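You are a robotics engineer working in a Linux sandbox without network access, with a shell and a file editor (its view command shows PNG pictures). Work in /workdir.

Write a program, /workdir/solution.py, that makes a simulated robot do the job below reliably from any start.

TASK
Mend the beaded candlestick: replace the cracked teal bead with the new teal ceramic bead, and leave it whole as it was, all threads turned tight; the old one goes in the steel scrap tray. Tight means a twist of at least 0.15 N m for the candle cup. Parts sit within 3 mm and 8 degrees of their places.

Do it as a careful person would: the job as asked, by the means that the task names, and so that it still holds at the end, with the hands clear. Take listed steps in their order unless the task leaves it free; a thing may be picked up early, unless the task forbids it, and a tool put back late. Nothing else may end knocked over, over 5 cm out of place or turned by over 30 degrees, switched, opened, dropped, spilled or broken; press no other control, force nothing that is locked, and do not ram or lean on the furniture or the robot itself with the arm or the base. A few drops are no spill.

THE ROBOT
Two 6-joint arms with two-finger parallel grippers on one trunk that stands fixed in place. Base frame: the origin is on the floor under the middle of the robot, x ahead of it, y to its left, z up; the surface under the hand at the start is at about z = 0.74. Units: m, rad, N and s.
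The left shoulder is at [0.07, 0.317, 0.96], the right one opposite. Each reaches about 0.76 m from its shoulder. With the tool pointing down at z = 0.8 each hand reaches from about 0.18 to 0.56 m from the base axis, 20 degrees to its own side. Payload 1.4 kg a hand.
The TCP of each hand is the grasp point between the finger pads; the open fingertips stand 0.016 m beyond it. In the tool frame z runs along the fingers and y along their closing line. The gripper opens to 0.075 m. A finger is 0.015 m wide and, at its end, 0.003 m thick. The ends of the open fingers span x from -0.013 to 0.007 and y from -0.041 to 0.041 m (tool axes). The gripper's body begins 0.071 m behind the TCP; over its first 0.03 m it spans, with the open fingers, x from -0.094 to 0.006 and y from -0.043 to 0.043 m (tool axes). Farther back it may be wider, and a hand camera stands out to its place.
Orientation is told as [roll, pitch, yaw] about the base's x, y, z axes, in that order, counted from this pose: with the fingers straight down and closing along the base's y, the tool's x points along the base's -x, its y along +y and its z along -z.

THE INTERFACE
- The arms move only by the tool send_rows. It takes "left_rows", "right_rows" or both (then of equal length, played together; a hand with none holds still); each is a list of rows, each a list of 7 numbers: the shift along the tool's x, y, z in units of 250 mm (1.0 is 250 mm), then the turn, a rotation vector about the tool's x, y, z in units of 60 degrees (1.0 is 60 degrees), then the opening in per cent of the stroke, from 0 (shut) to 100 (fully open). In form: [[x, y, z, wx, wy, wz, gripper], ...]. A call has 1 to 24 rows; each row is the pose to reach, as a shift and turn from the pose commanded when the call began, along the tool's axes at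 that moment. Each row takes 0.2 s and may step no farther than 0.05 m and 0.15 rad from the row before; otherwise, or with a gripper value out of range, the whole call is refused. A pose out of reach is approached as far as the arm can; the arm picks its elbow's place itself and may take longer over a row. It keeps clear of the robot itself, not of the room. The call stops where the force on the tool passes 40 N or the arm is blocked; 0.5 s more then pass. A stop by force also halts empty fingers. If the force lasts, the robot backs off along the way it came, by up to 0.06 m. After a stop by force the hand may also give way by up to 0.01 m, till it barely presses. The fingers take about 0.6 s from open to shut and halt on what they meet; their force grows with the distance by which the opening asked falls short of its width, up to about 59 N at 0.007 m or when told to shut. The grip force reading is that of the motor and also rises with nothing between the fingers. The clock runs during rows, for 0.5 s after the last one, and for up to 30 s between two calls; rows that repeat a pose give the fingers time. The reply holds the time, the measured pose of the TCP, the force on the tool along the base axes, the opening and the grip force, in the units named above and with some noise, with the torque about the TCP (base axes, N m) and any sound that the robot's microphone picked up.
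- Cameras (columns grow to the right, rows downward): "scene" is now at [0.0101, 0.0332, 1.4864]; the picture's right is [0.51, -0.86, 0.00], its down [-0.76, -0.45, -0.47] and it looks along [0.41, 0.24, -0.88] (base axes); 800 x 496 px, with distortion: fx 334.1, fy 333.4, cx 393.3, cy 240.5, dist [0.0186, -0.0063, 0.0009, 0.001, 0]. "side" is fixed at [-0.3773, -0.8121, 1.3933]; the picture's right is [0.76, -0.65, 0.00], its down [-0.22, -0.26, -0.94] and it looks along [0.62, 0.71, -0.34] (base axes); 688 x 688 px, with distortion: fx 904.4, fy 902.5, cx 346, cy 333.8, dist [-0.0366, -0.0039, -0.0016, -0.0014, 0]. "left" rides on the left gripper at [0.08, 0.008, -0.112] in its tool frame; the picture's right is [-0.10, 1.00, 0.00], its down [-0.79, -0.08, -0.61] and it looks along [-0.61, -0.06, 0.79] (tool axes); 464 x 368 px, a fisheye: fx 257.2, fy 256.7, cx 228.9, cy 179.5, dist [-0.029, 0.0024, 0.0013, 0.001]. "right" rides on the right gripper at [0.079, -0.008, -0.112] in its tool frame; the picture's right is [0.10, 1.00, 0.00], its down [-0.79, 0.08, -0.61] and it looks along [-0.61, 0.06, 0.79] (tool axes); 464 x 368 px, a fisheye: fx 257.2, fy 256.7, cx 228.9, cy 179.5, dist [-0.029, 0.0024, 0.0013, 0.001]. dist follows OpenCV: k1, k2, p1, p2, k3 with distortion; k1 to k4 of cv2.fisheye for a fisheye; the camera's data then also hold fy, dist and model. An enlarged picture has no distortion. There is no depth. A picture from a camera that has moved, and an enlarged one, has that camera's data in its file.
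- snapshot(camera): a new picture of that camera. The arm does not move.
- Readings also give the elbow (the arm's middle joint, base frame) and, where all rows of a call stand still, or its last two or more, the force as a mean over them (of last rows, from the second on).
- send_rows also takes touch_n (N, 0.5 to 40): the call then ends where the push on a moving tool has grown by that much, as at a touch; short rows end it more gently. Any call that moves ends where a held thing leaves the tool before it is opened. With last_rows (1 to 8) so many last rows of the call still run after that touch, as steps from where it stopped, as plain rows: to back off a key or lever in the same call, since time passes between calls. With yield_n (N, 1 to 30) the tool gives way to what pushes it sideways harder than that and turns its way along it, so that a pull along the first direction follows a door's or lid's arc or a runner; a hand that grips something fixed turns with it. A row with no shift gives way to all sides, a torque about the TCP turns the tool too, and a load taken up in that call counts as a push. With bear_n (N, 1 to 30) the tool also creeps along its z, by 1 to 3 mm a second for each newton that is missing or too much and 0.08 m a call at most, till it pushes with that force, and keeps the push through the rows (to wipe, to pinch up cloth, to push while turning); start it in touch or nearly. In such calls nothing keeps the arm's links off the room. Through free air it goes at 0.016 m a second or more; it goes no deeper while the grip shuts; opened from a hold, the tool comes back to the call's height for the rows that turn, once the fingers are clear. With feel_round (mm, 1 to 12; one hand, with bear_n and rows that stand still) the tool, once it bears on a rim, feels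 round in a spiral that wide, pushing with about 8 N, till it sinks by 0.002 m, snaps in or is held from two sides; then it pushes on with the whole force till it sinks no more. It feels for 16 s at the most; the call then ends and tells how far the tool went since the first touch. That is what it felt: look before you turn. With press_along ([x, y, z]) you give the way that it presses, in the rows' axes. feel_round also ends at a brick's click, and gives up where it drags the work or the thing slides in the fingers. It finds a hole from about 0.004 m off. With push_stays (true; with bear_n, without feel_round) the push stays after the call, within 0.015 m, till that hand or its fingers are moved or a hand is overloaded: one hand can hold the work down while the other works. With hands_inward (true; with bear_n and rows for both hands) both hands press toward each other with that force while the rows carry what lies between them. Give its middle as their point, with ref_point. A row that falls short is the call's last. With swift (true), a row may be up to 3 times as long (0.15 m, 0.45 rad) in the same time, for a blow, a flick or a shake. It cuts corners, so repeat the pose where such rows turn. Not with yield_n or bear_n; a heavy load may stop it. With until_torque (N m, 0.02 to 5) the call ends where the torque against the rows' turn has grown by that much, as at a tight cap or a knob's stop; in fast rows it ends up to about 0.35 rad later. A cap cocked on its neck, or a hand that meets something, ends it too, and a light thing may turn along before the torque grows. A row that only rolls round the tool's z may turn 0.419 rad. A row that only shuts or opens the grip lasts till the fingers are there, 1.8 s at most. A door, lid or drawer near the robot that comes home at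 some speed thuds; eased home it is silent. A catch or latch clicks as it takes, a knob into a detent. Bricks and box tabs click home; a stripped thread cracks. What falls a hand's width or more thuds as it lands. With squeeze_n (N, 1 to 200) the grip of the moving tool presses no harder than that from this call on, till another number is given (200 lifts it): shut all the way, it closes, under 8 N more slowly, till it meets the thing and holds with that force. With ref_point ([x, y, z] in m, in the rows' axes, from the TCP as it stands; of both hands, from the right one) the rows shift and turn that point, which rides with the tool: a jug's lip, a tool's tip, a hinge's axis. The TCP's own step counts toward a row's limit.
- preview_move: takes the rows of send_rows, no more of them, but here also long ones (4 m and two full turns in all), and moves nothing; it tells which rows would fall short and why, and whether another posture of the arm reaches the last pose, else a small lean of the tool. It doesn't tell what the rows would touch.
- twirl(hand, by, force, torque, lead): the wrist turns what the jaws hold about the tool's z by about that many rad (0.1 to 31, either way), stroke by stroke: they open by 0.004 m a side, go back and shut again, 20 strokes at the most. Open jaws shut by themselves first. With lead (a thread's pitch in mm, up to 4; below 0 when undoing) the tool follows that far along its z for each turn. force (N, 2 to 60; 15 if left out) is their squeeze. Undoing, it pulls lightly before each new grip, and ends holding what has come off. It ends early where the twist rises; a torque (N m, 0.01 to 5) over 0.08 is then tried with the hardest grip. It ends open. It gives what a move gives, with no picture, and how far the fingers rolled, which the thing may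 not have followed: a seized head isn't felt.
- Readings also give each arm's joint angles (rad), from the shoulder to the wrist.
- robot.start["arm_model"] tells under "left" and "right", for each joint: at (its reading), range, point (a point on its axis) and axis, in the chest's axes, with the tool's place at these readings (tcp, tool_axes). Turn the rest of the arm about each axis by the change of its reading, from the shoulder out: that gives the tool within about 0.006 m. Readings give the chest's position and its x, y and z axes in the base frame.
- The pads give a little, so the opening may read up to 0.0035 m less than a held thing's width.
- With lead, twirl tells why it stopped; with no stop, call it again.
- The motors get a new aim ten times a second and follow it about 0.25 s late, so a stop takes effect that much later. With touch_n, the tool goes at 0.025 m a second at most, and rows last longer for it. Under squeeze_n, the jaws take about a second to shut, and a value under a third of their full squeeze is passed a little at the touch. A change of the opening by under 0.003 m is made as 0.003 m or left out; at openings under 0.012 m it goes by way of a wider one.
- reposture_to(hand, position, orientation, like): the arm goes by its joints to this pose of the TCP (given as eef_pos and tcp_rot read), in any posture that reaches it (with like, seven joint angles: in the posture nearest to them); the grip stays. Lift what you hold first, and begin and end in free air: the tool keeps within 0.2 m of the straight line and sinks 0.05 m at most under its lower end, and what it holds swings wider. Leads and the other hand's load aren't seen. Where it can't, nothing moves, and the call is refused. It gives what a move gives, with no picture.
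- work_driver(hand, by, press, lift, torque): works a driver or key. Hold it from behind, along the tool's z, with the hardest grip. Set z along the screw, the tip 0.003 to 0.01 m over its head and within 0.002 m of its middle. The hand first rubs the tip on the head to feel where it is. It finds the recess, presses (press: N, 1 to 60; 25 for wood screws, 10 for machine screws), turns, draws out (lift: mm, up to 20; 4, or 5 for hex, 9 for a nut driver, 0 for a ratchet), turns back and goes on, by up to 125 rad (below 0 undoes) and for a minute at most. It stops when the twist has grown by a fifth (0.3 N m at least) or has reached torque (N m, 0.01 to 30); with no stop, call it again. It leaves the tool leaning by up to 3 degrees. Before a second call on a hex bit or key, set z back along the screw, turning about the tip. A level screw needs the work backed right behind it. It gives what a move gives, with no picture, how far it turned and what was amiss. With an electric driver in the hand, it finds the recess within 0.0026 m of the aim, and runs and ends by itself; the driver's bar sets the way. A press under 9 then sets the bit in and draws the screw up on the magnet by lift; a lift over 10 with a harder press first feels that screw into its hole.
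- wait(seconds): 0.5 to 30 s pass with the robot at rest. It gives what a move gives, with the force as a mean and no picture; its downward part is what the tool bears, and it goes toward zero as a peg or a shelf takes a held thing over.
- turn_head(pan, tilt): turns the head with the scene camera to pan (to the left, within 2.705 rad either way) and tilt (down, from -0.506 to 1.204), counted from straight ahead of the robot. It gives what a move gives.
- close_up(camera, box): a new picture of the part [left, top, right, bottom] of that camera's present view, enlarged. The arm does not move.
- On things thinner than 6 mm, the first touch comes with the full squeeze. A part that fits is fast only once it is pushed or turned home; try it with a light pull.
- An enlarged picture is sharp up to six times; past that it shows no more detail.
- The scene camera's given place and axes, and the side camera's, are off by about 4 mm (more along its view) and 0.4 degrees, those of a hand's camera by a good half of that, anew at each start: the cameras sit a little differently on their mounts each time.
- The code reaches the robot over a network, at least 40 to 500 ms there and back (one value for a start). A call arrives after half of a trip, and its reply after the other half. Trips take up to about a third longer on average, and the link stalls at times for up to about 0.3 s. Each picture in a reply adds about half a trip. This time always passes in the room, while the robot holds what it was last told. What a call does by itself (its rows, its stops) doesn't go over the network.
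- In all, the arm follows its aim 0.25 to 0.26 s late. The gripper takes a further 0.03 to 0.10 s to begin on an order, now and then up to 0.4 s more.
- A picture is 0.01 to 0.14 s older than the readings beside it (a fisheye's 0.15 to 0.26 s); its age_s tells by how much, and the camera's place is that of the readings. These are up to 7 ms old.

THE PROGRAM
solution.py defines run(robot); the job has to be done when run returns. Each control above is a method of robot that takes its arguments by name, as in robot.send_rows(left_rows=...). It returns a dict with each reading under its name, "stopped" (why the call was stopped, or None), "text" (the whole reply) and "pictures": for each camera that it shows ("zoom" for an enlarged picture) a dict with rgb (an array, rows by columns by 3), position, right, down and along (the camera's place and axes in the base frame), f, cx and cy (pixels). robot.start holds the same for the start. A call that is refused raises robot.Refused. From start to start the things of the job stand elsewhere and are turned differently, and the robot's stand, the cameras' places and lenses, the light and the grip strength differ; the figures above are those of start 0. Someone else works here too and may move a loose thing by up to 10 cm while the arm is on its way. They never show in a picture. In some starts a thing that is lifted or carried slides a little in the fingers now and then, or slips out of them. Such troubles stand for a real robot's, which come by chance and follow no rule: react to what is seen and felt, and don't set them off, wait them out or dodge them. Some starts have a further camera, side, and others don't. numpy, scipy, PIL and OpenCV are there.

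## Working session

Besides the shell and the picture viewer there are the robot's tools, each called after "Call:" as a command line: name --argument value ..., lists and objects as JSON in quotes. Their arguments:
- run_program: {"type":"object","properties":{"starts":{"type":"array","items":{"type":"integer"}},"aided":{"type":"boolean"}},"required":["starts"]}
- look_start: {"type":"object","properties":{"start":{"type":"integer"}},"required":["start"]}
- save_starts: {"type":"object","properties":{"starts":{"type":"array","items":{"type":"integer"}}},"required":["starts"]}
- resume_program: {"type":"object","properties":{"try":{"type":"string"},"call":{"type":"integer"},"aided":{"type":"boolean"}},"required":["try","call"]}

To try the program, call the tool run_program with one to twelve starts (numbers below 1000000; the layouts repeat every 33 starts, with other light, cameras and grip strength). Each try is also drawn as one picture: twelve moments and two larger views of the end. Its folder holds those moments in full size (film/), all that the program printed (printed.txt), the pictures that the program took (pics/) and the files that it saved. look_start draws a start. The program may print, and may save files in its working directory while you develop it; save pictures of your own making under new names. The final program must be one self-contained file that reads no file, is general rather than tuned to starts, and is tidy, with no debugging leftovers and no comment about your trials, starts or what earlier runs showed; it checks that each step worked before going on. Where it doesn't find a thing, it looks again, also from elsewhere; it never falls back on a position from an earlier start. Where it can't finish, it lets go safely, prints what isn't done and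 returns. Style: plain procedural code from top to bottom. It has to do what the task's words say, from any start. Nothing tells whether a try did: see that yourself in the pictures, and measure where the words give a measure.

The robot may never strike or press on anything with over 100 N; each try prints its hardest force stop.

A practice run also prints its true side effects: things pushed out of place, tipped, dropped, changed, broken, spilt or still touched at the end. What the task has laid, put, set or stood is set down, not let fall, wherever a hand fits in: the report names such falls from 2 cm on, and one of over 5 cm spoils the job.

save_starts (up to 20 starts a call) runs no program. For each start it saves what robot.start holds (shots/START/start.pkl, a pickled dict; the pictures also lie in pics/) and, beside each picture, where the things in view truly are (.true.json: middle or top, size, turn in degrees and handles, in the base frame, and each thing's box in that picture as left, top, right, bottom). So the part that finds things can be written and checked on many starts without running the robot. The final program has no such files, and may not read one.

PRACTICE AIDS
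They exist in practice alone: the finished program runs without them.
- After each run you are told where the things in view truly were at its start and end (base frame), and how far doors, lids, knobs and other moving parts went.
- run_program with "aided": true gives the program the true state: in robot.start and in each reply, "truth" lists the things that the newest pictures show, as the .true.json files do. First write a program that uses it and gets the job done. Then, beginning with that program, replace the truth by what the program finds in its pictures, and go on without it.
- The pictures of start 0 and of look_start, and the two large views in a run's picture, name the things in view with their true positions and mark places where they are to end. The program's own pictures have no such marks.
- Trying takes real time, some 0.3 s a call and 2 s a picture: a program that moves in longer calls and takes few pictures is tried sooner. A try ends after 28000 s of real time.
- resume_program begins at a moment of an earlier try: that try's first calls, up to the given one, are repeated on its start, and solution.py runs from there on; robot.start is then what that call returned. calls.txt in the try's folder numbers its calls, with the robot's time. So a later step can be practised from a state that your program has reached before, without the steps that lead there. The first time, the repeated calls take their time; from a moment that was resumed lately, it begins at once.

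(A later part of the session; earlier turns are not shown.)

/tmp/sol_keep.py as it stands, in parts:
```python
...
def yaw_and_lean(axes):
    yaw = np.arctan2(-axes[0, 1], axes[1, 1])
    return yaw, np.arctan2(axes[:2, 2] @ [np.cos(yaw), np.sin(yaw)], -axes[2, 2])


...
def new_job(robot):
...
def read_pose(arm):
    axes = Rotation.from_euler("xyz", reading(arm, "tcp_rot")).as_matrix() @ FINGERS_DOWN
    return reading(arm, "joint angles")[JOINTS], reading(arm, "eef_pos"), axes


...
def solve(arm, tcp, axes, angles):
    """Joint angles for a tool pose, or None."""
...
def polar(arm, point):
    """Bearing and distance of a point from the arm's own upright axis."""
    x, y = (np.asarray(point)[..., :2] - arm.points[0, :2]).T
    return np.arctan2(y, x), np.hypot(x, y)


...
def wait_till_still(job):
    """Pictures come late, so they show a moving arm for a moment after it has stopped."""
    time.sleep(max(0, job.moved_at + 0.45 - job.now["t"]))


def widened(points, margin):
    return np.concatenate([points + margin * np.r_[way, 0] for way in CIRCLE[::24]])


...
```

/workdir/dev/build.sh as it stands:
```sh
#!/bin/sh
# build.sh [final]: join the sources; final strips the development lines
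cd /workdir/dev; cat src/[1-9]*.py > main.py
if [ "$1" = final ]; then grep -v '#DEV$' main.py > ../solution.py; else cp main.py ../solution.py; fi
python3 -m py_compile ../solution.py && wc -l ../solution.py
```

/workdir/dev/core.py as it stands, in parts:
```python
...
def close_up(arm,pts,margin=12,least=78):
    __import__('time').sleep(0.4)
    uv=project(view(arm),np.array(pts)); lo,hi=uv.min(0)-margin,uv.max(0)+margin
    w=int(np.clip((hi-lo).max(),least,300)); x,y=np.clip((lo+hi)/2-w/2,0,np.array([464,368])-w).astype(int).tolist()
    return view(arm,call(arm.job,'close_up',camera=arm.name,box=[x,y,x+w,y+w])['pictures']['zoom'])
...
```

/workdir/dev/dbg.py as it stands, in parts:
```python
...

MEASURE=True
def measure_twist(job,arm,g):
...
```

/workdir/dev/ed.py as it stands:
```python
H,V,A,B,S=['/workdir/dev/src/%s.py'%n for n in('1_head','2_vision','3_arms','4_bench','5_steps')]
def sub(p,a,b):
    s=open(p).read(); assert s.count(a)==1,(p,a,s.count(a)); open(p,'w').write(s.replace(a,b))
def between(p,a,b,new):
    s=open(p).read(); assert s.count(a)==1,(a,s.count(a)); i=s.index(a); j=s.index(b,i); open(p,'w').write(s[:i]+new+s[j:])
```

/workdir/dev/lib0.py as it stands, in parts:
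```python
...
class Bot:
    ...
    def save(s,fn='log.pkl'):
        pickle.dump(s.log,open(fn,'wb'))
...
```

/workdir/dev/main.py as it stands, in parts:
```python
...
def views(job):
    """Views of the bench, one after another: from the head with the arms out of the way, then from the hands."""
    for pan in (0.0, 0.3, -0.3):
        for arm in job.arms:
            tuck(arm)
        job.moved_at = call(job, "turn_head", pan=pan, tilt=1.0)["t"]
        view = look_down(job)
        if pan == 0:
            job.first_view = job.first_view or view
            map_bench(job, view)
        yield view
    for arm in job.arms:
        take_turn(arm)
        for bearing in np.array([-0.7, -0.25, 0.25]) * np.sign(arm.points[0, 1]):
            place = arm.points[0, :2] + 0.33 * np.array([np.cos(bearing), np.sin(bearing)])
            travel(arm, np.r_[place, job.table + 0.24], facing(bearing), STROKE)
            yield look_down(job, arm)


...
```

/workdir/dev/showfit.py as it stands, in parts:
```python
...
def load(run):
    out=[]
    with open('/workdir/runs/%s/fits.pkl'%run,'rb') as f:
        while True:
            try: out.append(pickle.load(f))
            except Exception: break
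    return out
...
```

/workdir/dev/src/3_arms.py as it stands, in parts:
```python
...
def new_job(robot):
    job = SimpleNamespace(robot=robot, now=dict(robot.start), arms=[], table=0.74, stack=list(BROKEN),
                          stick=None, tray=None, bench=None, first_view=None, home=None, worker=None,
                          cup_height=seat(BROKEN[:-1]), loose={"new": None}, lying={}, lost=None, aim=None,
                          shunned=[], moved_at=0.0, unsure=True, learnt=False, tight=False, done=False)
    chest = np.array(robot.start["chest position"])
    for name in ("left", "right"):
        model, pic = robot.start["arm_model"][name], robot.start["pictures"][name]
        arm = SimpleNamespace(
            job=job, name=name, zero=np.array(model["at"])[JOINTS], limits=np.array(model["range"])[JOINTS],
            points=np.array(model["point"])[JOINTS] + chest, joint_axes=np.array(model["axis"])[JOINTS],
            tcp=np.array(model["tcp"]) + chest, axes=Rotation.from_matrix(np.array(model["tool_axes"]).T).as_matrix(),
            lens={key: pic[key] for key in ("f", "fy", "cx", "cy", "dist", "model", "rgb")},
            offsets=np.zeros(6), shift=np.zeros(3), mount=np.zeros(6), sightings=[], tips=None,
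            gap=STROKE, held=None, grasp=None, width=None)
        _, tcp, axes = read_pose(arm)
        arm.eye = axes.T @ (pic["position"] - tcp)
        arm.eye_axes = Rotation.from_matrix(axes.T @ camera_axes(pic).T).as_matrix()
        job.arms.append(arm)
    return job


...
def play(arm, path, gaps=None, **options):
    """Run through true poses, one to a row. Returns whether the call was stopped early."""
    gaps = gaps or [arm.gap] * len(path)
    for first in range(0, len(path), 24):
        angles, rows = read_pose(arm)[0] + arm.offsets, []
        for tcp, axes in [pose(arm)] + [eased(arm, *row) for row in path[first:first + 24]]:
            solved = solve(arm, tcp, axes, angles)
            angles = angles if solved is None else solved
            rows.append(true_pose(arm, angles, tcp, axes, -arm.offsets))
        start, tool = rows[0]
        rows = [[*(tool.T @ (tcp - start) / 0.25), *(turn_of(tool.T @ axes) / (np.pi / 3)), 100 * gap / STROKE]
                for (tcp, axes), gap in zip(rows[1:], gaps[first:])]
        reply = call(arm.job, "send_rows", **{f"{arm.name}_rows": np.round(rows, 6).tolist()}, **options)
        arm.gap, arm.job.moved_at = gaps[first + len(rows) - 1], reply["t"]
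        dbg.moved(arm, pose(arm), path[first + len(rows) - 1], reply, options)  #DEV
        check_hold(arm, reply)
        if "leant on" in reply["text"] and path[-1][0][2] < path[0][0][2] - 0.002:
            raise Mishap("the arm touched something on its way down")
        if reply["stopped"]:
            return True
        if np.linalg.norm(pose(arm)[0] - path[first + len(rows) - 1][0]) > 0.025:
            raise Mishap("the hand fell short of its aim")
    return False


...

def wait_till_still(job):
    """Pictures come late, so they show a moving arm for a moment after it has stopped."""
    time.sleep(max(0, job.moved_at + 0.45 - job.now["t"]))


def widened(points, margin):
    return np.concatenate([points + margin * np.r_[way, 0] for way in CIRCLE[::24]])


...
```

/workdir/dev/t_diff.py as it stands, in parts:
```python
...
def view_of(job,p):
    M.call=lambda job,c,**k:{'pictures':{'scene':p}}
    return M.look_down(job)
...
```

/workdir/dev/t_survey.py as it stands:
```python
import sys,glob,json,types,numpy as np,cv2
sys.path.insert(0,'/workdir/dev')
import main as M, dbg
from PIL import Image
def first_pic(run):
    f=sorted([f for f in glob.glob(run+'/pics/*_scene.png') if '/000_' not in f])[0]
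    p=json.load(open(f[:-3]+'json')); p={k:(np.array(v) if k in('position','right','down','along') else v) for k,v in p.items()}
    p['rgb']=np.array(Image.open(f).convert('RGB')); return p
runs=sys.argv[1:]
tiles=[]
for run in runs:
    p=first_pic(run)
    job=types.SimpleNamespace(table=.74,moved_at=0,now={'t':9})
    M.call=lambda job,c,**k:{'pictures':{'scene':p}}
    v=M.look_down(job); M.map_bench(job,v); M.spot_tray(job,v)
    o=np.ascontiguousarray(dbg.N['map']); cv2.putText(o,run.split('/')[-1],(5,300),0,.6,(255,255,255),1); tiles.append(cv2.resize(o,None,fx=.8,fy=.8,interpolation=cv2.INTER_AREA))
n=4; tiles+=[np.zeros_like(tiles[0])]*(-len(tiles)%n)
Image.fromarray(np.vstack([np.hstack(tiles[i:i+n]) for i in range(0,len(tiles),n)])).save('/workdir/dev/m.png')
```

```bash
cd /workdir; cat > solution.py <<'EOF'
import numpy as np, time
def run(robot):
    np.set_printoptions(suppress=True,precision=4,linewidth=200)
    s=robot.start
    def show(r):
        if 't' in r: print(r['t'],r['left_eef_pos'],r['left_tcp_rot'],r['left_joint angles'],r['left_wrist_force'],r['left_elbow'])
        else: print(list(r), r['text'][:300])
    show(s)
    for k in range(3):
        r=robot.snapshot(camera='left'); show(r); p=r['pictures']['left']; print(p['position'],p['along'],p.get('age_s'))
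    r=robot.close_up(camera='scene',box=[150,60,400,310]); show(r)
    r=robot.wait(seconds=2); show(r)
    r=robot.snapshot(camera='left'); p=r['pictures']['left']; print(p['position'],p['along'],p.get('age_s'))
EOF
python3 - <<'EOF'
import sys,glob,json; sys.path.insert(0,'/workdir/dev')
from showfit import *
run='023_start5'; recs=load(run)
calls=[l.split() for l in open('/workdir/runs/%s/calls.txt'%run) if l[0].isdigit()]
files=sorted([f for f in glob.glob('/workdir/runs/%s/pics/*.png'%run) if '/000_' not in f],key=lambda f:int(f.split('/')[-1].split('_')[0]))
for call in (355,357,366,375,211):
    r=[r for r in recs if r['call']==call][0]
    k=sum(c[3] in('close_up','snapshot') for c in calls[:call]); j=json.load(open(files[k-1][:-3]+'json'))
    print(call,np.round(r['pic']['position'],4),np.round(r['pic']['along'],3),'|',j['position'],j['along'],j.get('age_s'))
EOF
```

```text
355 [0.3698 0.2514 1.0363] [ 0.376 -0.485 -0.79 ] | [0.3871, 0.2493, 1.0481] [0.2717, -0.4846, -0.8314] 0.248
357 [0.5066 0.2968 0.8809] [ 0.878 -0.089 -0.47 ] | [0.5113, 0.2936, 0.8887] [0.8263, -0.1309, -0.5478] 0.224
366 [0.5107 0.3424 0.8775] [ 0.767 -0.433 -0.473] | [0.5217, 0.3397, 0.8862] [0.7076, -0.4707, -0.5271] 0.233
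375 [0.4994 0.243  0.8599] [ 0.905  0.29  -0.31 ] | [0.4993, 0.239, 0.8639] [0.8853, 0.2483, -0.393] 0.252
211 [0.4119 0.1182 0.9177] [ 0.607 -0.398 -0.688] | [0.4263, 0.1194, 0.9285] [0.5286, -0.4061, -0.7454] 0.234
```

Call:
resume_program --try "023_start5" --call 356 --aided true

```text
start 5: the program ran to its end; ended at 642 s after 6 calls; force stops 0; side effects: none; picture: runs/025_start5/film.png
truly, at the start (base frame, m): candlestick foot middle [0.451, 0.18, 0.817], turned -99.0 degrees; blue ceramic bead middle [0.451, 0.18, 0.774], turned -99.0 degrees; brass spacer middle [0.451, 0.18, 0.793], turned -99.0 degrees; teal ceramic bead middle [0.494, 0.386, 0.755], turned 157.0 degrees; brass spacer middle [0.451, 0.18, 0.836], turned -99.0 degrees; red melon bead middle [0.451, 0.18, 0.853], turned -99.0 degrees; white ceramic bead middle [0.451, 0.18, 0.874], turned -99.0 degrees; candle cup middle [0.451, 0.18, 0.902], turned -99.0 degrees; cracked teal bead middle [0.451, 0.18, 0.814], turned -99.0 degrees; w scrap tray top [0.59, -0.05, 0.744], turned -90.0 degrees; steel scrap tray middle [0.59, -0.05, 0.75], turned -90.0 degrees
truly, at the end (base frame, m): candlestick foot middle [0.421, 0.177, 0.817], turned -96.0 degrees; blue ceramic bead middle [0.421, 0.177, 0.774], turned -96.0 degrees; brass spacer middle [0.421, 0.177, 0.793], turned -96.0 degrees; teal ceramic bead middle [0.42, 0.177, 0.814], turned 10.0 degrees; brass spacer middle [0.421, 0.178, 0.836], turned 108.0 degrees; red melon bead middle [0.42, 0.177, 0.853], turned -94.0 degrees; white ceramic bead middle [0.626, 0.28, 0.749], turned -96.0 degrees; candle cup middle [0.389, 0.359, 0.759], turned 54.0 degrees; cracked teal bead middle [0.592, -0.052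, 0.759], turned 35.0 degrees; w scrap tray top [0.59, -0.05, 0.744], turned -90.0 degrees; leaflet middle [0.835, 0.267, 0.873], turned -101.0 degrees; steel scrap tray middle [0.59, -0.05, 0.75], turned -90.0 degrees
638.0 [0.6205, 0.2761, 0.8073] [0.028, -0.332, -0.113] [0.049, 1.264, 0.0, 0.511, 1.033, 1.58, -0.059] [8.0, -0.6, -1.9] [0.3311, 0.2859, 1.0399]
['stopped', 'text', 'taken', 'truth', 'pictures'] taken
[0.511  0.2937 0.8886] [ 0.8253 -0.1312 -0.5492] 0.238
['stopped', 'text', 'taken', 'truth', 'pictures'] taken
[0.5112 0.2937 0.8887] [ 0.8261 -0.1312 -0.548 ] 0.223
['stopped', 'text', 'taken', 'truth', 'pictures'] taken
[0.5112 0.2937 0.8887] [ 0.8262 -0.1311 -0.548 ] 0.244
['stopped', 'text', '2.00 times; it has an f, cx and cy of its own', 'truth', 'pictures'] 2.00 times; it has an f, cx and cy of its own
641.6 [0.6236, 0.276, 0.8109] [0.029, -0.349, -0.113] [0.049, 1.255, 0.0, 0.517, 1.019, 1.58, -0.059] [7.0, -0.4, -0.3] [0.331, 0.2871, 1.042]
[0.5134 0.2936 0.8891] [ 0.8341 -0.1312 -0.5357] 0.249
```

```bash
cd /workdir; ls runs/025_start5/pics runs/025_start5/film; python3 - <<'EOF'
from PIL import Image; import glob
fs=sorted(glob.glob('/workdir/runs/025_start5/pics/*.png'))
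ims=[Image.open(f).convert('RGB') for f in fs[-5:]]+[Image.open(sorted(glob.glob('/workdir/runs/025_start5/film/*'))[-1]).convert('RGB')]
ims=[i.resize((int(i.width*440/i.height),440)) for i in ims]
W=sum(i.width for i in ims[:3]); m=Image.new('RGB',(max(W,sum(i.width for i in ims[3:])),880))
for row in (0,1):
    x=0
    for i in ims[3*row:3*row+3]: m.paste(i,(x,440*row)); x+=i.width
m.save('/workdir/dev/m.png'); print(fs)
EOF
```

```text
runs/025_start5/film:
00_634s.png
01_634s.png
02_634s.png
03_634s.png
04_634s.png
05_634s.png
06_642s.png
07_642s.png
08_642s.png
09_642s.png
10_642s.png
11_642s.png

runs/025_start5/pics:
403_left.json
403_left.png
404_left.json
404_left.png
405_left.json
405_left.png
406_zoom.json
406_zoom.png
408_left.json
408_left.png
['/workdir/runs/025_start5/pics/403_left.png', '/workdir/runs/025_start5/pics/404_left.png', '/workdir/runs/025_start5/pics/405_left.png', '/workdir/runs/025_start5/pics/406_zoom.png', '/workdir/runs/025_start5/pics/408_left.png']
```

View /workdir/dev/m.png

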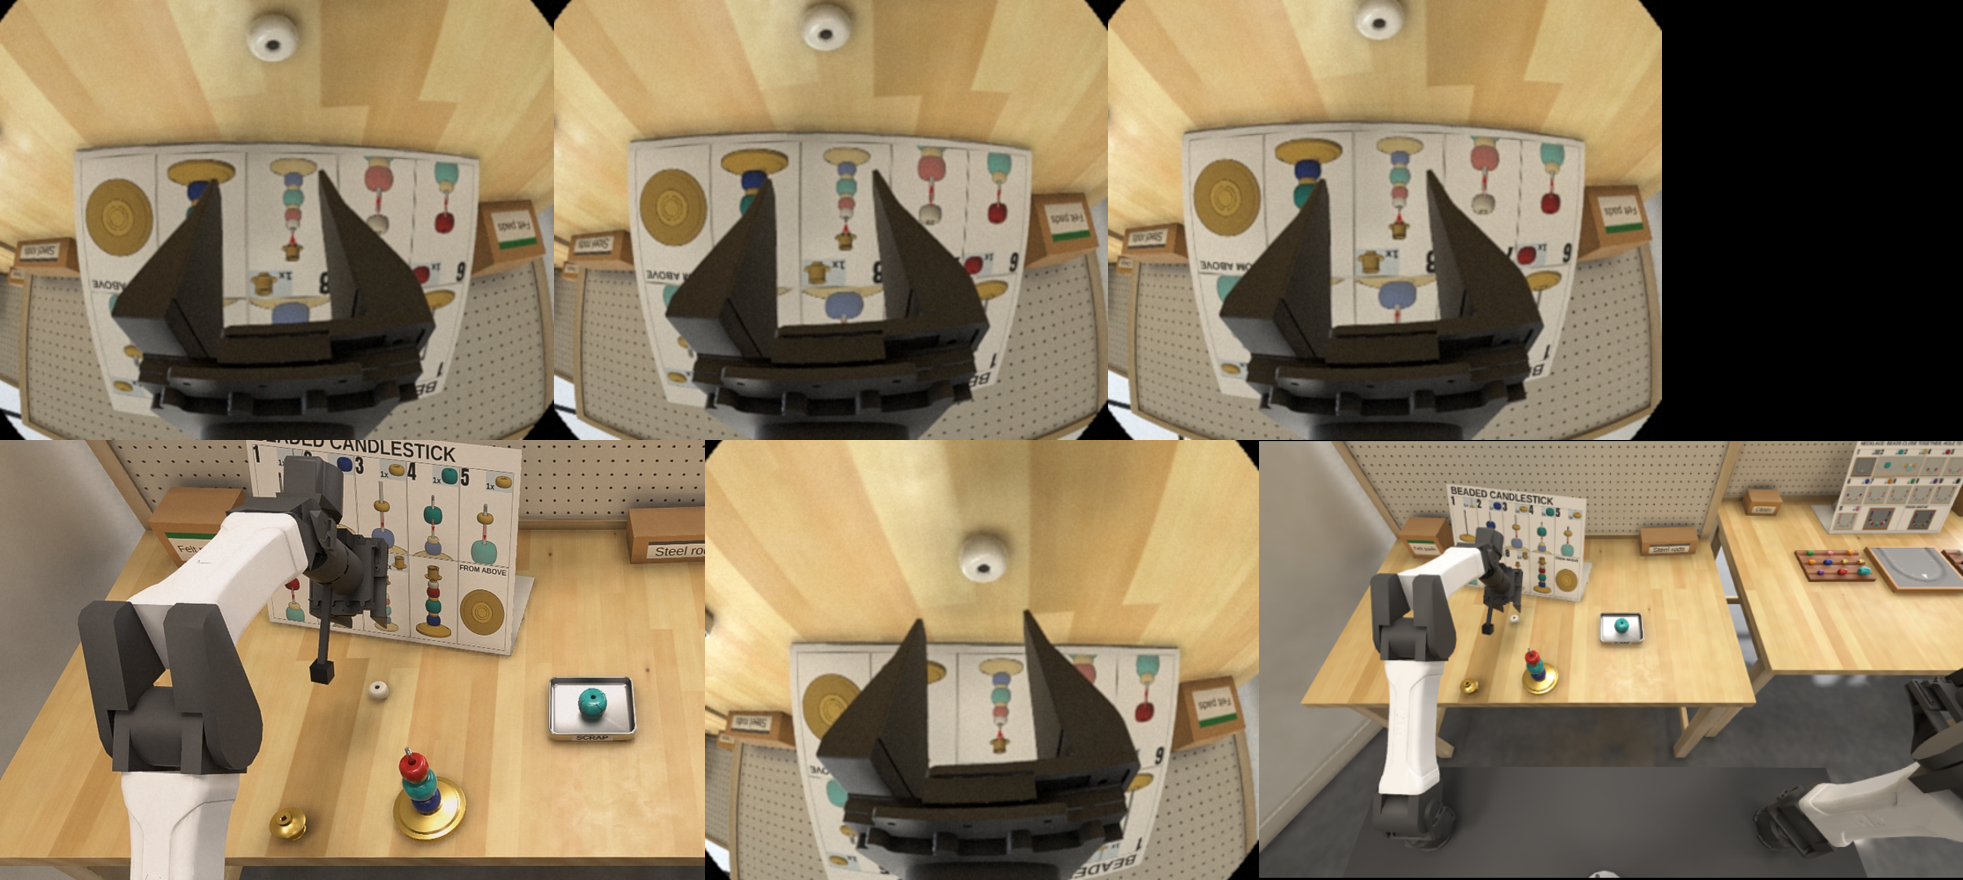

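```bash
cd /workdir; tail -8 runs/025_start5/calls.txt; cat > solution.py <<'EOF'
import numpy as np, time, cv2
def run(robot):
    np.set_printoptions(suppress=True,precision=4,linewidth=200)
    def look():
        p=robot.snapshot(camera='left')['pictures']['left']; im=p['rgb'][:150,190:270].astype(float).sum(2); b=cv2.GaussianBlur(im,(0,0),2)
        print(np.unravel_index(b.argmin(),b.shape),p['position'],p['along'],p.get('age_s'))
    for k in range(8):
        look(); time.sleep(0.3)
    r=robot.wait(seconds=0.5); print('wait',r['left_joint angles']); look(); look()
    r=robot.send_rows(left_rows=[[0,0,0,0,0,0,62]]); print('rows',r['left_joint angles']); look(); look()
EOF
```

```text
355 633.9 s close_up
356 638.0 s send_rows
357 638.1 s snapshot
358 638.4 s snapshot
359 638.6 s snapshot
360 638.8 s close_up
361 641.6 s wait
362 641.7 s snapshot
```

Call:
resume_program --try "023_start5" --call 356

```text
start 5: the program ran to its end; ended at 645 s after 14 calls; force stops 0; side effects: none; picture: runs/026_start5/film.png
truly, at the start (base frame, m): candlestick foot middle [0.451, 0.18, 0.817], turned -99.0 degrees; blue ceramic bead middle [0.451, 0.18, 0.774], turned -99.0 degrees; brass spacer middle [0.451, 0.18, 0.793], turned -99.0 degrees; teal ceramic bead middle [0.494, 0.386, 0.755], turned 157.0 degrees; brass spacer middle [0.451, 0.18, 0.836], turned -99.0 degrees; red melon bead middle [0.451, 0.18, 0.853], turned -99.0 degrees; white ceramic bead middle [0.451, 0.18, 0.874], turned -99.0 degrees; candle cup middle [0.451, 0.18, 0.902], turned -99.0 degrees; cracked teal bead middle [0.451, 0.18, 0.814], turned -99.0 degrees; w scrap tray top [0.59, -0.05, 0.744], turned -90.0 degrees; steel scrap tray middle [0.59,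 -0.05, 0.75], turned -90.0 degrees
truly, at the end (base frame, m): candlestick foot middle [0.421, 0.177, 0.817], turned -96.0 degrees; blue ceramic bead middle [0.421, 0.177, 0.774], turned -96.0 degrees; brass spacer middle [0.421, 0.177, 0.793], turned -96.0 degrees; teal ceramic bead middle [0.42, 0.177, 0.814], turned 10.0 degrees; brass spacer middle [0.421, 0.178, 0.836], turned 108.0 degrees; red melon bead middle [0.42, 0.177, 0.853], turned -94.0 degrees; white ceramic bead middle [0.626, 0.28, 0.749], turned -96.0 degrees; candle cup middle [0.389, 0.359, 0.759], turned 54.0 degrees; cracked teal bead middle [0.592, -0.052, 0.759], turned 35.0 degrees; w scrap tray top [0.59, -0.05, 0.744], turned -90.0 degrees; leaflet middle [0.835, 0.267, 0.873], turned -101.0 degrees; steel scrap tray middle [0.59, -0.05, 0.75], turned -90.0 degrees
(np.int64(37), np.int64(38)) [0.511  0.2937 0.8886] [ 0.8253 -0.1312 -0.5492] 0.238
(np.int64(16), np.int64(37)) [0.5112 0.2937 0.8888] [ 0.8262 -0.1311 -0.548 ] 0.227
(np.int64(7), np.int64(36)) [0.5136 0.2935 0.8903] [ 0.8358 -0.1314 -0.5332] 0.247
(np.int64(39), np.int64(38)) [0.5138 0.2935 0.8902] [ 0.8365 -0.1314 -0.532 ] 0.233
(np.int64(145), np.int64(79)) [0.5139 0.2935 0.8901] [ 0.8367 -0.1314 -0.5318] 0.242
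(np.int64(146), np.int64(79)) [0.5132 0.2936 0.8891] [ 0.8343 -0.1313 -0.5354] 0.231
(np.int64(146), np.int64(79)) [0.5132 0.2936 0.8892] [ 0.8343 -0.1312 -0.5355] 0.244
(np.int64(146), np.int64(79)) [0.5132 0.2937 0.8892] [ 0.8343 -0.1312 -0.5354] 0.223
wait [0.049, 1.255, 0.0, 0.517, 1.019, 1.58, -0.059]
(np.int64(146), np.int64(79)) [0.5132 0.2937 0.8892] [ 0.8343 -0.1312 -0.5354] 0.234
(np.int64(146), np.int64(79)) [0.5132 0.2937 0.8893] [ 0.8343 -0.1312 -0.5354] 0.242
rows [0.049, 1.255, 0.0, 0.518, 1.019, 1.58, -0.059]
(np.int64(146), np.int64(79)) [0.5131 0.2937 0.8893] [ 0.8344 -0.1312 -0.5353] 0.227
(np.int64(146), np.int64(79)) [0.5131 0.2937 0.8893] [ 0.8344 -0.1312 -0.5353] 0.251
```

```bash
cd /workdir; tail -15 runs/026_start5/calls.txt
```

```text
356 638.0 s send_rows
357 638.1 s snapshot
358 638.7 s snapshot
359 639.2 s snapshot
360 639.8 s snapshot
361 640.3 s snapshot
362 640.8 s snapshot
363 641.3 s snapshot
364 641.9 s snapshot
365 643.4 s wait
366 643.5 s snapshot
367 643.8 s snapshot
368 644.7 s send_rows
369 644.8 s snapshot
370 645.0 s snapshot
```

```bash
cd /workdir; cp /tmp/sol_keep.py solution.py; cat > dev/t_stretch.py <<'EOF'
import sys,glob,pickle,types,numpy as np
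sys.path.insert(0,'/workdir/dev')
import main as M
from showfit import load
st=pickle.load(open(sorted(glob.glob('/workdir/shots/*/start.pkl'))[0],'rb'))
job=M.new_job(types.SimpleNamespace(start=st))
def elbow(tcp,axes):
    out=[]
    for arm in job.arms:
        b=M.polar(arm,tcp)[0]; q=M.solve(arm,tcp,axes,[-b,0.6,1.6,0.9,1.57,M.yaw_and_lean(axes)[0]-b])
        if q is not None: out.append((abs(q[4]-1.57),q[2]))
    return min(out)[1] if out else np.nan
rows=[]
for run in sorted(glob.glob('/workdir/runs/02[0-3]*')):
    recs=load(run.split('/')[-1]); prev=None
    for i,r in enumerate(recs):
        if 'hand' in r['pic'] and r['reach']==0.006 and r['tilt']==0.03:
            p=recs[i-1]; rows.append((elbow(*p['pic']['hand'][:2]),elbow(*r['pic']['hand'][:2]),np.linalg.norm(r['place']-r['guess'])*1000,r['score'],run.split('/')[-1],r['call']))
for r in sorted(rows)[:40]: print('%.2f %.2f d%.1f s%.2f %s:%d'%r)
print(len(rows),np.percentile([r[2] for r in rows],[50,90,99,100]))
for r in sorted(rows,key=lambda r:-r[2])[:8]: print('%.2f %.2f d%.1f s%.2f %s:%d'%r)
r=[r for r in load('023_start5') if r['call']==211][0]; print(elbow(*r['pic']['hand'][:2]))
EOF
python3 dev/t_stretch.py; sed -n '/#21[01] /p' runs/023_start5/log.txt;  sed -n '/#20[89] /p' runs/023_start5/log.txt
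```

```text
0.51 0.57 d8.2 s0.63 023_start5:262
0.68 0.70 d2.8 s0.63 022_start28:175
0.70 0.88 d0.6 s0.64 022_start28:187
0.72 0.50 d2.3 s0.41 022_start25:174
0.78 0.90 d1.3 s0.62 022_start28:204
0.84 0.89 d1.6 s0.63 021_start7:193
0.85 0.99 d0.3 s0.61 022_start25:188
0.93 1.03 d3.5 s0.54 023_start5:229
0.99 1.07 d5.7 s0.49 023_start27:279
1.02 0.82 d1.9 s0.61 022_start5:217
1.04 1.17 d1.8 s0.67 022_start13:174
1.06 1.14 d2.6 s0.60 023_start5:327
1.09 1.20 d1.1 s0.59 021_start7:228
1.11 1.22 d2.1 s0.57 022_start9:183
1.12 0.98 d2.8 s0.65 021_start30:209
1.15 1.19 d0.4 s0.64 023_start5:304
1.17 1.23 d0.4 s0.57 022_start5:199
1.18 1.28 d0.1 s0.59 023_start4:289
1.19 1.25 d0.9 s0.71 023_start4:531
1.21 1.24 d1.8 s0.56 023_start5:378
1.21 1.26 d1.0 s0.57 022_start2:158
1.25 1.15 d1.5 s0.61 021_start30:273
1.25 1.29 d1.1 s0.55 022_start25:221
1.26 1.35 d1.2 s0.62 022_start9:216
1.29 1.35 d0.4 s0.67 023_start4:509
1.29 1.37 d1.6 s0.52 022_start5:290
1.31 1.45 d0.8 s0.48 022_start6:206
1.32 1.42 d0.3 s0.66 022_start28:240
1.34 1.39 d1.5 s0.52 021_start7:210
1.35 1.40 d1.4 s0.61 022_start28:221
1.35 1.39 d2.2 s0.64 023_start5:279
1.36 1.44 d1.0 s0.51 023_start4:416
1.36 1.40 d2.5 s0.63 022_start5:234
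1.38 1.45 d0.5 s0.49 023_start0:224
1.39 1.47 d1.4 s0.65 022_start13:247
1.41 1.47 d0.7 s0.65 022_start2:228
1.41 1.47 d0.6 s0.62 022_start6:225
1.42 1.37 d1.3 s0.68 021_start30:289
1.42 1.08 d0.4 s0.56 022_start13:232
1.46 1.52 d1.0 s0.62 023_start0:241
86 [1.0693 2.6042 7.7811 8.2393]
0.51 0.57 d8.2 s0.63 023_start5:262
1.60 1.52 d7.7 s0.04 021_start30:173
0.99 1.07 d5.7 s0.49 023_start27:279
0.93 1.03 d3.5 s0.54 023_start5:229
1.98 2.02 d2.9 s0.45 023_start4:320
1.49 1.63 d2.9 s0.62 023_start27:295
0.68 0.70 d2.8 s0.63 022_start28:175
1.12 0.98 d2.8 s0.65 021_start30:209
0.9045882166461886
    #210 t395 l p[488.8  65.3 823.9] e[ 1.7 -0.7 -0.1] a0.3 y-29 F[ 4 -2  0] Tz0.02 g61.4/0   
    #209 t394 l p[479.7  65.  822.6] e[-7.4 -1.1 -1.4] a1.5 y-29 F[-4  2  0] Tz0.04 g61.4/0   
```

```bash
cd /workdir; cat > /tmp/e3.py <<'EOF'
import sys; sys.path.insert(0,'/workdir/dev')
from ed import *
between(A,'def wait_till_still(','def widened(','''def wait_till_still(job):
    """Pictures come late, and an arm with its elbow nearly straight is slow to come to rest."""
    time.sleep(2.5 if min(read_pose(arm)[0][2] for arm in job.arms) < 1.0 else 0.45)


''')
sub(A,'''        arm.gap, arm.job.moved_at = gaps[first + len(rows) - 1], reply["t"]
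''','''        arm.gap = gaps[first + len(rows) - 1]
''')
sub(A,'shunned=[], moved_at=0.0, unsure=True','shunned=[], unsure=True')
sub(B,'job.moved_at = call(job, "turn_head", pan=pan, tilt=1.0)["t"]','call(job, "turn_head", pan=pan, tilt=1.0)')
EOF
python3 /tmp/e3.py; grep -n moved_at dev/src/*.py; sed -i 's/^MEASURE=True/MEASURE=False/' dev/dbg.py; sed -i "s/^    M.call=lambda job,c,\*\*k:{'pictures':{'scene':p}}/    M.call=lambda job,c,**k:{'pictures':{'scene':p}}; M.wait_till_still=lambda job:None/" dev/t_diff.py dev/t_survey.py; sh dev/build.sh
```

```text
1598 ../solution.py
```

Call:
run_program --starts '[0,27,8,10,11,12]' --aided true

```text
start 0: the program ran to its end; ended at 977 s after 479 calls; force stops 0; side effects: none; picture: runs/027_start0/film.png
truly, at the start (base frame, m): candlestick foot middle [0.467, 0.384, 0.817], turned -48.0 degrees; blue ceramic bead middle [0.467, 0.384, 0.774], turned -48.0 degrees; brass spacer middle [0.467, 0.384, 0.793], turned -48.0 degrees; teal ceramic bead middle [0.429, 0.186, 0.755], turned 38.0 degrees; brass spacer middle [0.467, 0.384, 0.836], turned -48.0 degrees; red melon bead middle [0.467, 0.384, 0.853], turned -48.0 degrees; white ceramic bead middle [0.467, 0.384, 0.874], turned -48.0 degrees; candle cup middle [0.467, 0.384, 0.902], turned -48.0 degrees; cracked teal bead middle [0.467, 0.384, 0.814], turned -48.0 degrees; w scrap tray top [0.44, -0.05, 0.744], turned -90.0 degrees; steel scrap tray middle [0.44, -0.05, 0.75], turned -90.0 degrees; pack of steel rods middle [0.825, -0.23, 0.77], turned -87.0 degrees
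truly, at the end (base frame, m): candlestick foot middle [0.468, 0.387, 0.817], turned -49.0 degrees; blue ceramic bead middle [0.468, 0.387, 0.774], turned -49.0 degrees; brass spacer middle [0.468, 0.387, 0.793], turned -49.0 degrees; teal ceramic bead middle [0.468, 0.387, 0.814], turned 35.0 degrees; brass spacer middle [0.468, 0.388, 0.836], turned -131.0 degrees; red melon bead middle [0.467, 0.387, 0.853], turned -129.0 degrees; white ceramic bead middle [0.467, 0.388, 0.874], turned 173.0 degrees; candle cup middle [0.468, 0.387, 0.902], turned 118.0 degrees; cracked teal bead middle [0.438, -0.049, 0.759], turned 159.0 degrees; w scrap tray top [0.44, -0.05, 0.744], turned -90.0 degrees
Looking again, because the cup part slipped out of the fingers.
Looking again, because the white part slipped out of the fingers.
Looking again, because the red part slipped out of the fingers.
Looking again, because the spacer part slipped out of the fingers.
Looking again, because the old part slipped out of the fingers.
Looking again, because the cup part is not where it was.
Done: the new bead is on, the cup is tight and the cracked bead is in the tray.

start 27: the program ran to its end; ended at 366 s after 217 calls; force stops 0; side effects: none; picture: runs/027_start27/film.png
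truly, at the start (base frame, m): candlestick foot middle [0.458, -0.021, 0.817], turned -124.0 degrees; blue ceramic bead middle [0.458, -0.021, 0.774], turned -124.0 degrees; brass spacer middle [0.458, -0.021, 0.793], turned -124.0 degrees; teal ceramic bead middle [0.543, 0.127, 0.755], turned 44.0 degrees; brass spacer middle [0.458, -0.021, 0.836], turned -124.0 degrees; red melon bead middle [0.458, -0.021, 0.853], turned -124.0 degrees; white ceramic bead middle [0.458, -0.021, 0.874], turned -124.0 degrees; candle cup middle [0.458, -0.021, 0.902], turned -124.0 degrees; cracked teal bead middle [0.458, -0.021, 0.814], turned -124.0 degrees; w scrap tray top [0.54, -0.2, 0.744], turned -90.0 degrees; steel scrap tray middle [0.54, -0.2, 0.75], turned -90.0 degrees
truly, at the end (base frame, m): candlestick foot middle [0.377, -0.086, 0.817], turned -121.0 degrees; blue ceramic bead middle [0.377, -0.086, 0.774], turned -120.0 degrees; brass spacer middle [0.377, -0.086, 0.793], turned -120.0 degrees; teal ceramic bead middle [0.543, 0.127, 0.755], turned 44.0 degrees; brass spacer middle [0.377, -0.086, 0.836], turned -120.0 degrees; red melon bead middle [0.377, -0.086, 0.853], turned -120.0 degrees; white ceramic bead middle [0.437, -0.154, 0.755], turned 50.0 degrees; candle cup middle [0.425, -0.19, 0.759], turned -139.0 degrees; cracked teal bead middle [0.377, -0.086, 0.814], turned -120.0 degrees; w scrap tray top [0.54, -0.2, 0.744], turned -90.0 degrees
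Looking again, because the hand fell short of its aim.
Looking again, because the white part slipped out of the fingers.
Not done, because the white part is nowhere to be seen: the cracked bead is not in the tray, the candlestick is not rebuilt with the new bead, the cup is not tight.

start 8: the program ran to its end; ended at 377 s after 184 calls; force stops 0; side effects: none; picture: runs/027_start8/film.png
truly, at the start (base frame, m): candlestick foot middle [0.407, 0.029, 0.817], turned -52.0 degrees; blue ceramic bead middle [0.407, 0.029, 0.774], turned -52.0 degrees; brass spacer middle [0.407, 0.029, 0.793], turned -52.0 degrees; teal ceramic bead middle [0.291, 0.16, 0.755], turned -132.0 degrees; brass spacer middle [0.407, 0.029, 0.836], turned -52.0 degrees; red melon bead middle [0.407, 0.029, 0.853], turned -52.0 degrees; white ceramic bead middle [0.407, 0.029, 0.874], turned -52.0 degrees; candle cup middle [0.407, 0.029, 0.902], turned -52.0 degrees; cracked teal bead middle [0.407, 0.029, 0.814], turned -52.0 degrees; w scrap tray top [0.44, -0.15, 0.744], turned -90.0 degrees; steel scrap tray middle [0.44, -0.15, 0.75], turned -90.0 degrees; leaflet middle [0.631, 0.089, 0.873], turned -88.0 degrees
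truly, at the end (base frame, m): candlestick foot middle [0.359, 0.07, 0.817], turned -49.0 degrees; blue ceramic bead middle [0.359, 0.07, 0.774], turned -49.0 degrees; brass spacer middle [0.359, 0.07, 0.793], turned -49.0 degrees; teal ceramic bead middle [0.291, 0.16, 0.755], turned -132.0 degrees; brass spacer middle [0.359, 0.07, 0.836], turned -49.0 degrees; red melon bead middle [0.359, 0.07, 0.853], turned -49.0 degrees; white ceramic bead middle [0.359, 0.07, 0.874], turned -49.0 degrees; candle cup middle [0.486, 0.092, 0.76], turned -178.0 degrees; cracked teal bead middle [0.359, 0.07, 0.814], turned -49.0 degrees; w scrap tray top [0.44, -0.15, 0.744], turned -90.0 degrees
Looking again, because the cup part slipped out of the fingers.
Not done, because the cup part is nowhere to be seen: the cracked bead is not in the tray, the candlestick is not rebuilt with the new bead, the cup is not tight.

start 10: the program crashed; ended at 3002 s after 1412 calls; force stops 0; side effects: w stick cracked is still touched; picture: runs/027_start10/film.png
truly, at the start (base frame, m): candlestick foot middle [0.479, 0.172, 0.817], turned -85.0 degrees; blue ceramic bead middle [0.479, 0.172, 0.774], turned -85.0 degrees; brass spacer middle [0.479, 0.172, 0.793], turned -85.0 degrees; teal ceramic bead middle [0.46, 0.345, 0.755], turned 85.0 degrees; brass spacer middle [0.479, 0.172, 0.836], turned -85.0 degrees; red melon bead middle [0.479, 0.172, 0.853], turned -85.0 degrees; white ceramic bead middle [0.479, 0.172, 0.874], turned -85.0 degrees; candle cup middle [0.479, 0.172, 0.902], turned -85.0 degrees; cracked teal bead middle [0.479, 0.172, 0.814], turned -85.0 degrees; w scrap tray top [0.54, -0.15, 0.744], turned -90.0 degrees; steel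 scrap tray middle [0.54, -0.15, 0.75], turned -90.0 degrees; leaflet middle [0.703, 0.197, 0.873], turned -76.0 degrees
truly, at the end (base frame, m): candlestick foot middle [0.415, 0.173, 0.817], turned -78.0 degrees; blue ceramic bead middle [0.415, 0.173, 0.774], turned -78.0 degrees; brass spacer middle [0.415, 0.173, 0.793], turned -78.0 degrees; teal ceramic bead middle [0.461, 0.346, 0.755], turned 82.0 degrees; brass spacer middle [0.406, 0.274, 0.746], turned -79.0 degrees; red melon bead middle [0.468, 0.213, 0.751], turned 31.0 degrees; white ceramic bead middle [0.482, 0.295, 0.749], turned -86.0 degrees; candle cup middle [0.438, 0.433, 0.759], turned -127.0 degrees; cracked teal bead middle [0.355, 0.038, 0.935], turned 9.0 degrees; w scrap tray top [0.54, -0.15, 0.744], turned -90.0 degrees; steel scrap tray middle [0.54, -0.15, 0.75], turned -90.0 degrees; leaflet middle [0.703, 0.197, 0.873], turned -76.0 degrees
Looking again, because the cup part slipped out of the fingers.
Looking again, because the white part slipped out of the fingers.
Looking again, because the red part slipped out of the fingers.
Looking again, because the spacer part slipped out of the fingers.
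Looking again, because the old part slipped out of the fingers.
Looking again, because the old part slipped out of the fingers.
Looking again, because the old part is not where it was.
Looking again, because the old part slipped out of the fingers.
Looking again, because the old part slipped out of the fingers.
Looking again, because the old part slipped out of the fingers.
watchdog

start 11: the program ran to its end; ended at 387 s after 183 calls; force stops 0; side effects: none; picture: runs/027_start11/film.png
truly, at the start (base frame, m): candlestick foot middle [0.483, 0.271, 0.817], turned -2.0 degrees; blue ceramic bead middle [0.483, 0.271, 0.774], turned -2.0 degrees; brass spacer middle [0.483, 0.271, 0.793], turned -2.0 degrees; teal ceramic bead middle [0.385, 0.203, 0.755], turned 93.0 degrees; brass spacer middle [0.483, 0.271, 0.836], turned -2.0 degrees; red melon bead middle [0.483, 0.271, 0.853], turned -2.0 degrees; white ceramic bead middle [0.483, 0.271, 0.874], turned -2.0 degrees; candle cup middle [0.483, 0.271, 0.902], turned -2.0 degrees; cracked teal bead middle [0.483, 0.271, 0.814], turned -2.0 degrees; w scrap tray top [0.466, 0.007, 0.744], turned -157.0 degrees; steel scrap tray middle [0.466, 0.007, 0.75], turned -157.0 degrees
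truly, at the end (base frame, m): candlestick foot middle [0.43, 0.319, 0.817], turned -1.0 degrees; blue ceramic bead middle [0.43, 0.319, 0.774], turned -1.0 degrees; brass spacer middle [0.43, 0.319, 0.793], turned -1.0 degrees; teal ceramic bead middle [0.385, 0.203, 0.755], turned 93.0 degrees; brass spacer middle [0.43, 0.319, 0.836], turned -1.0 degrees; red melon bead middle [0.43, 0.319, 0.853], turned -1.0 degrees; white ceramic bead middle [0.43, 0.319, 0.874], turned -1.0 degrees; candle cup middle [0.303, 0.608, 0.759], turned -28.0 degrees; cracked teal bead middle [0.43, 0.319, 0.814], turned -1.0 degrees; w scrap tray top [0.466, 0.007, 0.744], turned -157.0 degrees
Looking again, because the cup part slipped out of the fingers.
Not done, because the cup part is nowhere to be seen: the cracked bead is not in the tray, the candlestick is not rebuilt with the new bead, the cup is not tight.

start 12: the program ran to its end; ended at 919 s after 487 calls; force stops 0; side effects: none; picture: runs/027_start12/film.png
truly, at the start (base frame, m): candlestick foot middle [0.411, 0.155, 0.817], turned -125.0 degrees; blue ceramic bead middle [0.411, 0.155, 0.774], turned -125.0 degrees; brass spacer middle [0.411, 0.155, 0.793], turned -125.0 degrees; teal ceramic bead middle [0.271, 0.185, 0.755], turned 33.0 degrees; brass spacer middle [0.411, 0.155, 0.836], turned -125.0 degrees; red melon bead middle [0.411, 0.155, 0.853], turned -125.0 degrees; white ceramic bead middle [0.411, 0.155, 0.874], turned -125.0 degrees; candle cup middle [0.411, 0.155, 0.902], turned -125.0 degrees; cracked teal bead middle [0.411, 0.155, 0.814], turned -125.0 degrees; w scrap tray top [0.44, -0.15, 0.744], turned -90.0 degrees; steel scrap tray middle [0.44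, -0.15, 0.75], turned -90.0 degrees; leaflet middle [0.625, 0.213, 0.873], turned -98.0 degrees; pack of steel rods middle [0.825, -0.33, 0.77], turned -87.0 degrees
truly, at the end (base frame, m): candlestick foot middle [0.409, 0.153, 0.817], turned -122.0 degrees; blue ceramic bead middle [0.409, 0.153, 0.774], turned -122.0 degrees; brass spacer middle [0.409, 0.153, 0.793], turned -122.0 degrees; teal ceramic bead middle [0.409, 0.154, 0.814], turned 110.0 degrees; brass spacer middle [0.409, 0.154, 0.836], turned 159.0 degrees; red melon bead middle [0.408, 0.153, 0.853], turned -110.0 degrees; white ceramic bead middle [0.409, 0.153, 0.874], turned -11.0 degrees; candle cup middle [0.409, 0.153, 0.902], turned 55.0 degrees; cracked teal bead middle [0.437, -0.136, 0.759], turned 116.0 degrees; w scrap tray top [0.44, -0.15, 0.744], turned -90.0 degrees
Looking again, because the hand fell short of its aim.
Looking again, because the white part slipped out of the fingers.
Looking again, because the red part slipped out of the fingers.
Looking again, because the spacer part slipped out of the fingers.
Looking again, because the old part slipped out of the fingers.
Looking again, because the new part slipped out of the fingers.
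Done: the new bead is on, the cup is tight and the cracked bead is in the tray.
```

```bash
cd /workdir; for s in 8 11 27; do echo "=== $s"; awk '/test drop/{n=NR} {l[NR]=$0} END{for(i=n;i<=NR;i++)print l[i]}' runs/027_start$s/log.txt | grep -a "^spot\|TRUE\|MISHAP\|STUCK\|is " | grep -av "is new\|spot new\|spot tray\|spot stick" | cut -c1-130 | head -40; done
```

```text
=== 8
!! MISHAP the cup part slipped out of the fingers
      TRUE candle cup [0.486 0.092 0.76 ] tilt 107 yaw -178.0
   is cup score 0.33 colour 0.77
spot cup [473.  93. 741.] 3 None
   is cup score 0.22 colour 0.00
spot cup [517.  34. 741.] 3 None
   is cup score 0.16 colour 0.00
spot cup [293.  93. 741.] 3 None
   is cup score 0.36 colour 0.83
spot cup [471.  96. 741.] 5 None
   is cup score 0.26 colour 0.00
spot cup [515.  35. 741.] 5 None
   is cup score 0.20 colour 0.03
spot cup [295.  96. 741.] 5 None
   is cup score 0.08 colour 0.00
spot cup [432. -24. 741.] 5 None
   is cup score 0.28 colour 0.00
spot cup [515. -24. 741.] 5 None
   is cup score 0.32 colour 0.69
spot cup [485.  92. 741.] 4 None
   is cup score 0.27 colour 0.00
spot cup [517.  36. 741.] 4 None
   is cup score 0.14 colour 0.08
spot cup [291.  87. 741.] 4 None
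   is cup score 0.17 colour 0.00
spot cup [371.  -5. 741.] 4 None
   is cup score 0.22 colour 0.83
spot cup [473. 105. 741.] 34 None
   is cup score 0.18 colour 0.00
spot cup [369. -89. 741.] 34 None
   is cup score 0.15 colour 0.00
spot cup [432. -73. 741.] 34 None
   is cup score 0.20 colour 0.00
spot cup [ 456. -231.  741.] 34 None
   is cup score 0.14 colour 0.00
spot cup [371. 289. 741.] 34 None
   is cup score 0.15 colour 0.00
spot cup [541. 310. 741.] 34 None
   is cup score 0.24 colour 0.72
spot cup [473. 103. 741.] 34 None
=== 11
!! MISHAP the cup part slipped out of the fingers
      TRUE candle cup [0.303 0.608 0.759] tilt 108 yaw -28.0
   is cup score 0.40 colour 0.88
spot cup [308. 607. 740.] 2 None
   is cup score 0.16 colour 0.00
spot cup [488. 280. 740.] 2 None
   is cup score 0.42 colour 0.89
spot cup [308. 607. 740.] 4 [307.  595.9 738.6]
   is cup score 0.19 colour 0.00
spot cup [488. 283. 740.] 4 None
   is cup score 0.30 colour 0.00
spot cup [668.  64. 740.] 4 None
   is cup score 0.32 colour 0.00
spot cup [676. 122. 740.] 4 None
   is cup score 0.37 colour 0.87
spot cup [305. 599. 740.] 9 None
   is cup score 0.16 colour 0.00
spot cup [488. 280. 740.] 9 None
   is cup score 0.29 colour 0.00
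spot cup [673. -66. 740.] 9 None
   is cup score 0.15 colour 0.00
spot cup [364. 341. 740.] 9 None
   is cup score 0.29 colour 0.00
spot cup [661. 175. 740.] 9 None
   is cup score 0.31 colour 0.00
spot cup [ 678. -135.  740.] 9 None
   is cup score 0.26 colour 0.00
spot cup [ 316. -139.  740.] 26 None
   is cup score 0.16 colour 0.00
spot cup [409. 372. 740.] 26 None
   is cup score 0.28 colour 0.00
spot cup [ 316. -342.  740.] 26 None
   is cup score 0.22 colour 0.00
spot cup [ 319. -217.  740.] 26 None
   is cup score 0.21 colour 0.00
spot cup [560.   1. 740.] 26 None
   is cup score 0.29 colour 0.00
spot cup [ 321. -453.  740.] 26 None
   is cup score 0.15 colour 0.00
spot cup [496. 290. 740.] 32 None
=== 27
!! MISHAP the white part slipped out of the fingers
      TRUE white ceramic bead [ 0.437 -0.154  0.755] tilt 112 yaw 50.0
   is cup score 0.76 colour 0.73
spot cup [ 434. -185.  741.] 1 [ 435.  -185.4  741. ]
   is white score 0.42 colour 0.93
spot white [ 455. -153.  741.] 12 [ 445.7 -146.7  741.2]
   is white score 0.38 colour 1.00
spot white [709.  32. 741.] 12 None
   is white score 0.20 colour 1.00
spot white [299. -10. 741.] 12 None
   is white score 0.28 colour 1.00
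spot white [ 598. -146.  741.] 12 None
   is white score 0.38 colour 1.00
spot white [ 517. -249.  741.] 12 None
   is white score 0.33 colour 1.00
spot white [ 514. -146.  741.] 12 None
   is white score 0.38 colour 1.00
spot white [717.  82. 741.] 11 None
   is white score 0.16 colour 0.18
spot white [ 477. -551.  741.] 11 None
   is white score 0.41 colour 0.91
spot white [ 452. -153.  741.] 11 [ 444.5 -144.9  741.2]
   is white score 0.38 colour 1.00
spot white [709.  30. 741.] 11 None
   is white score 0.33 colour 1.00
spot white [ 514. -143.  741.] 11 None
   is white score 0.25 colour 1.00
spot white [ 598. -247.  741.] 11 None
   is white score 0.38 colour 0.91
spot white [ 455. -156.  741.] 10 None
   is white score 0.30 colour 1.00
spot white [712.  37. 741.] 10 None
   is white score 0.31 colour 0.93
spot white [ 600. -247.  741.] 10 None
   is white score 0.37 colour 1.00
spot white [ 514. -148.  741.] 10 None
   is white score 0.23 colour 1.00
spot white [ 516. -247.  741.] 10 None
   is white score 0.29 colour 1.00
spot white [ 598. -146.  741.] 10 None
```

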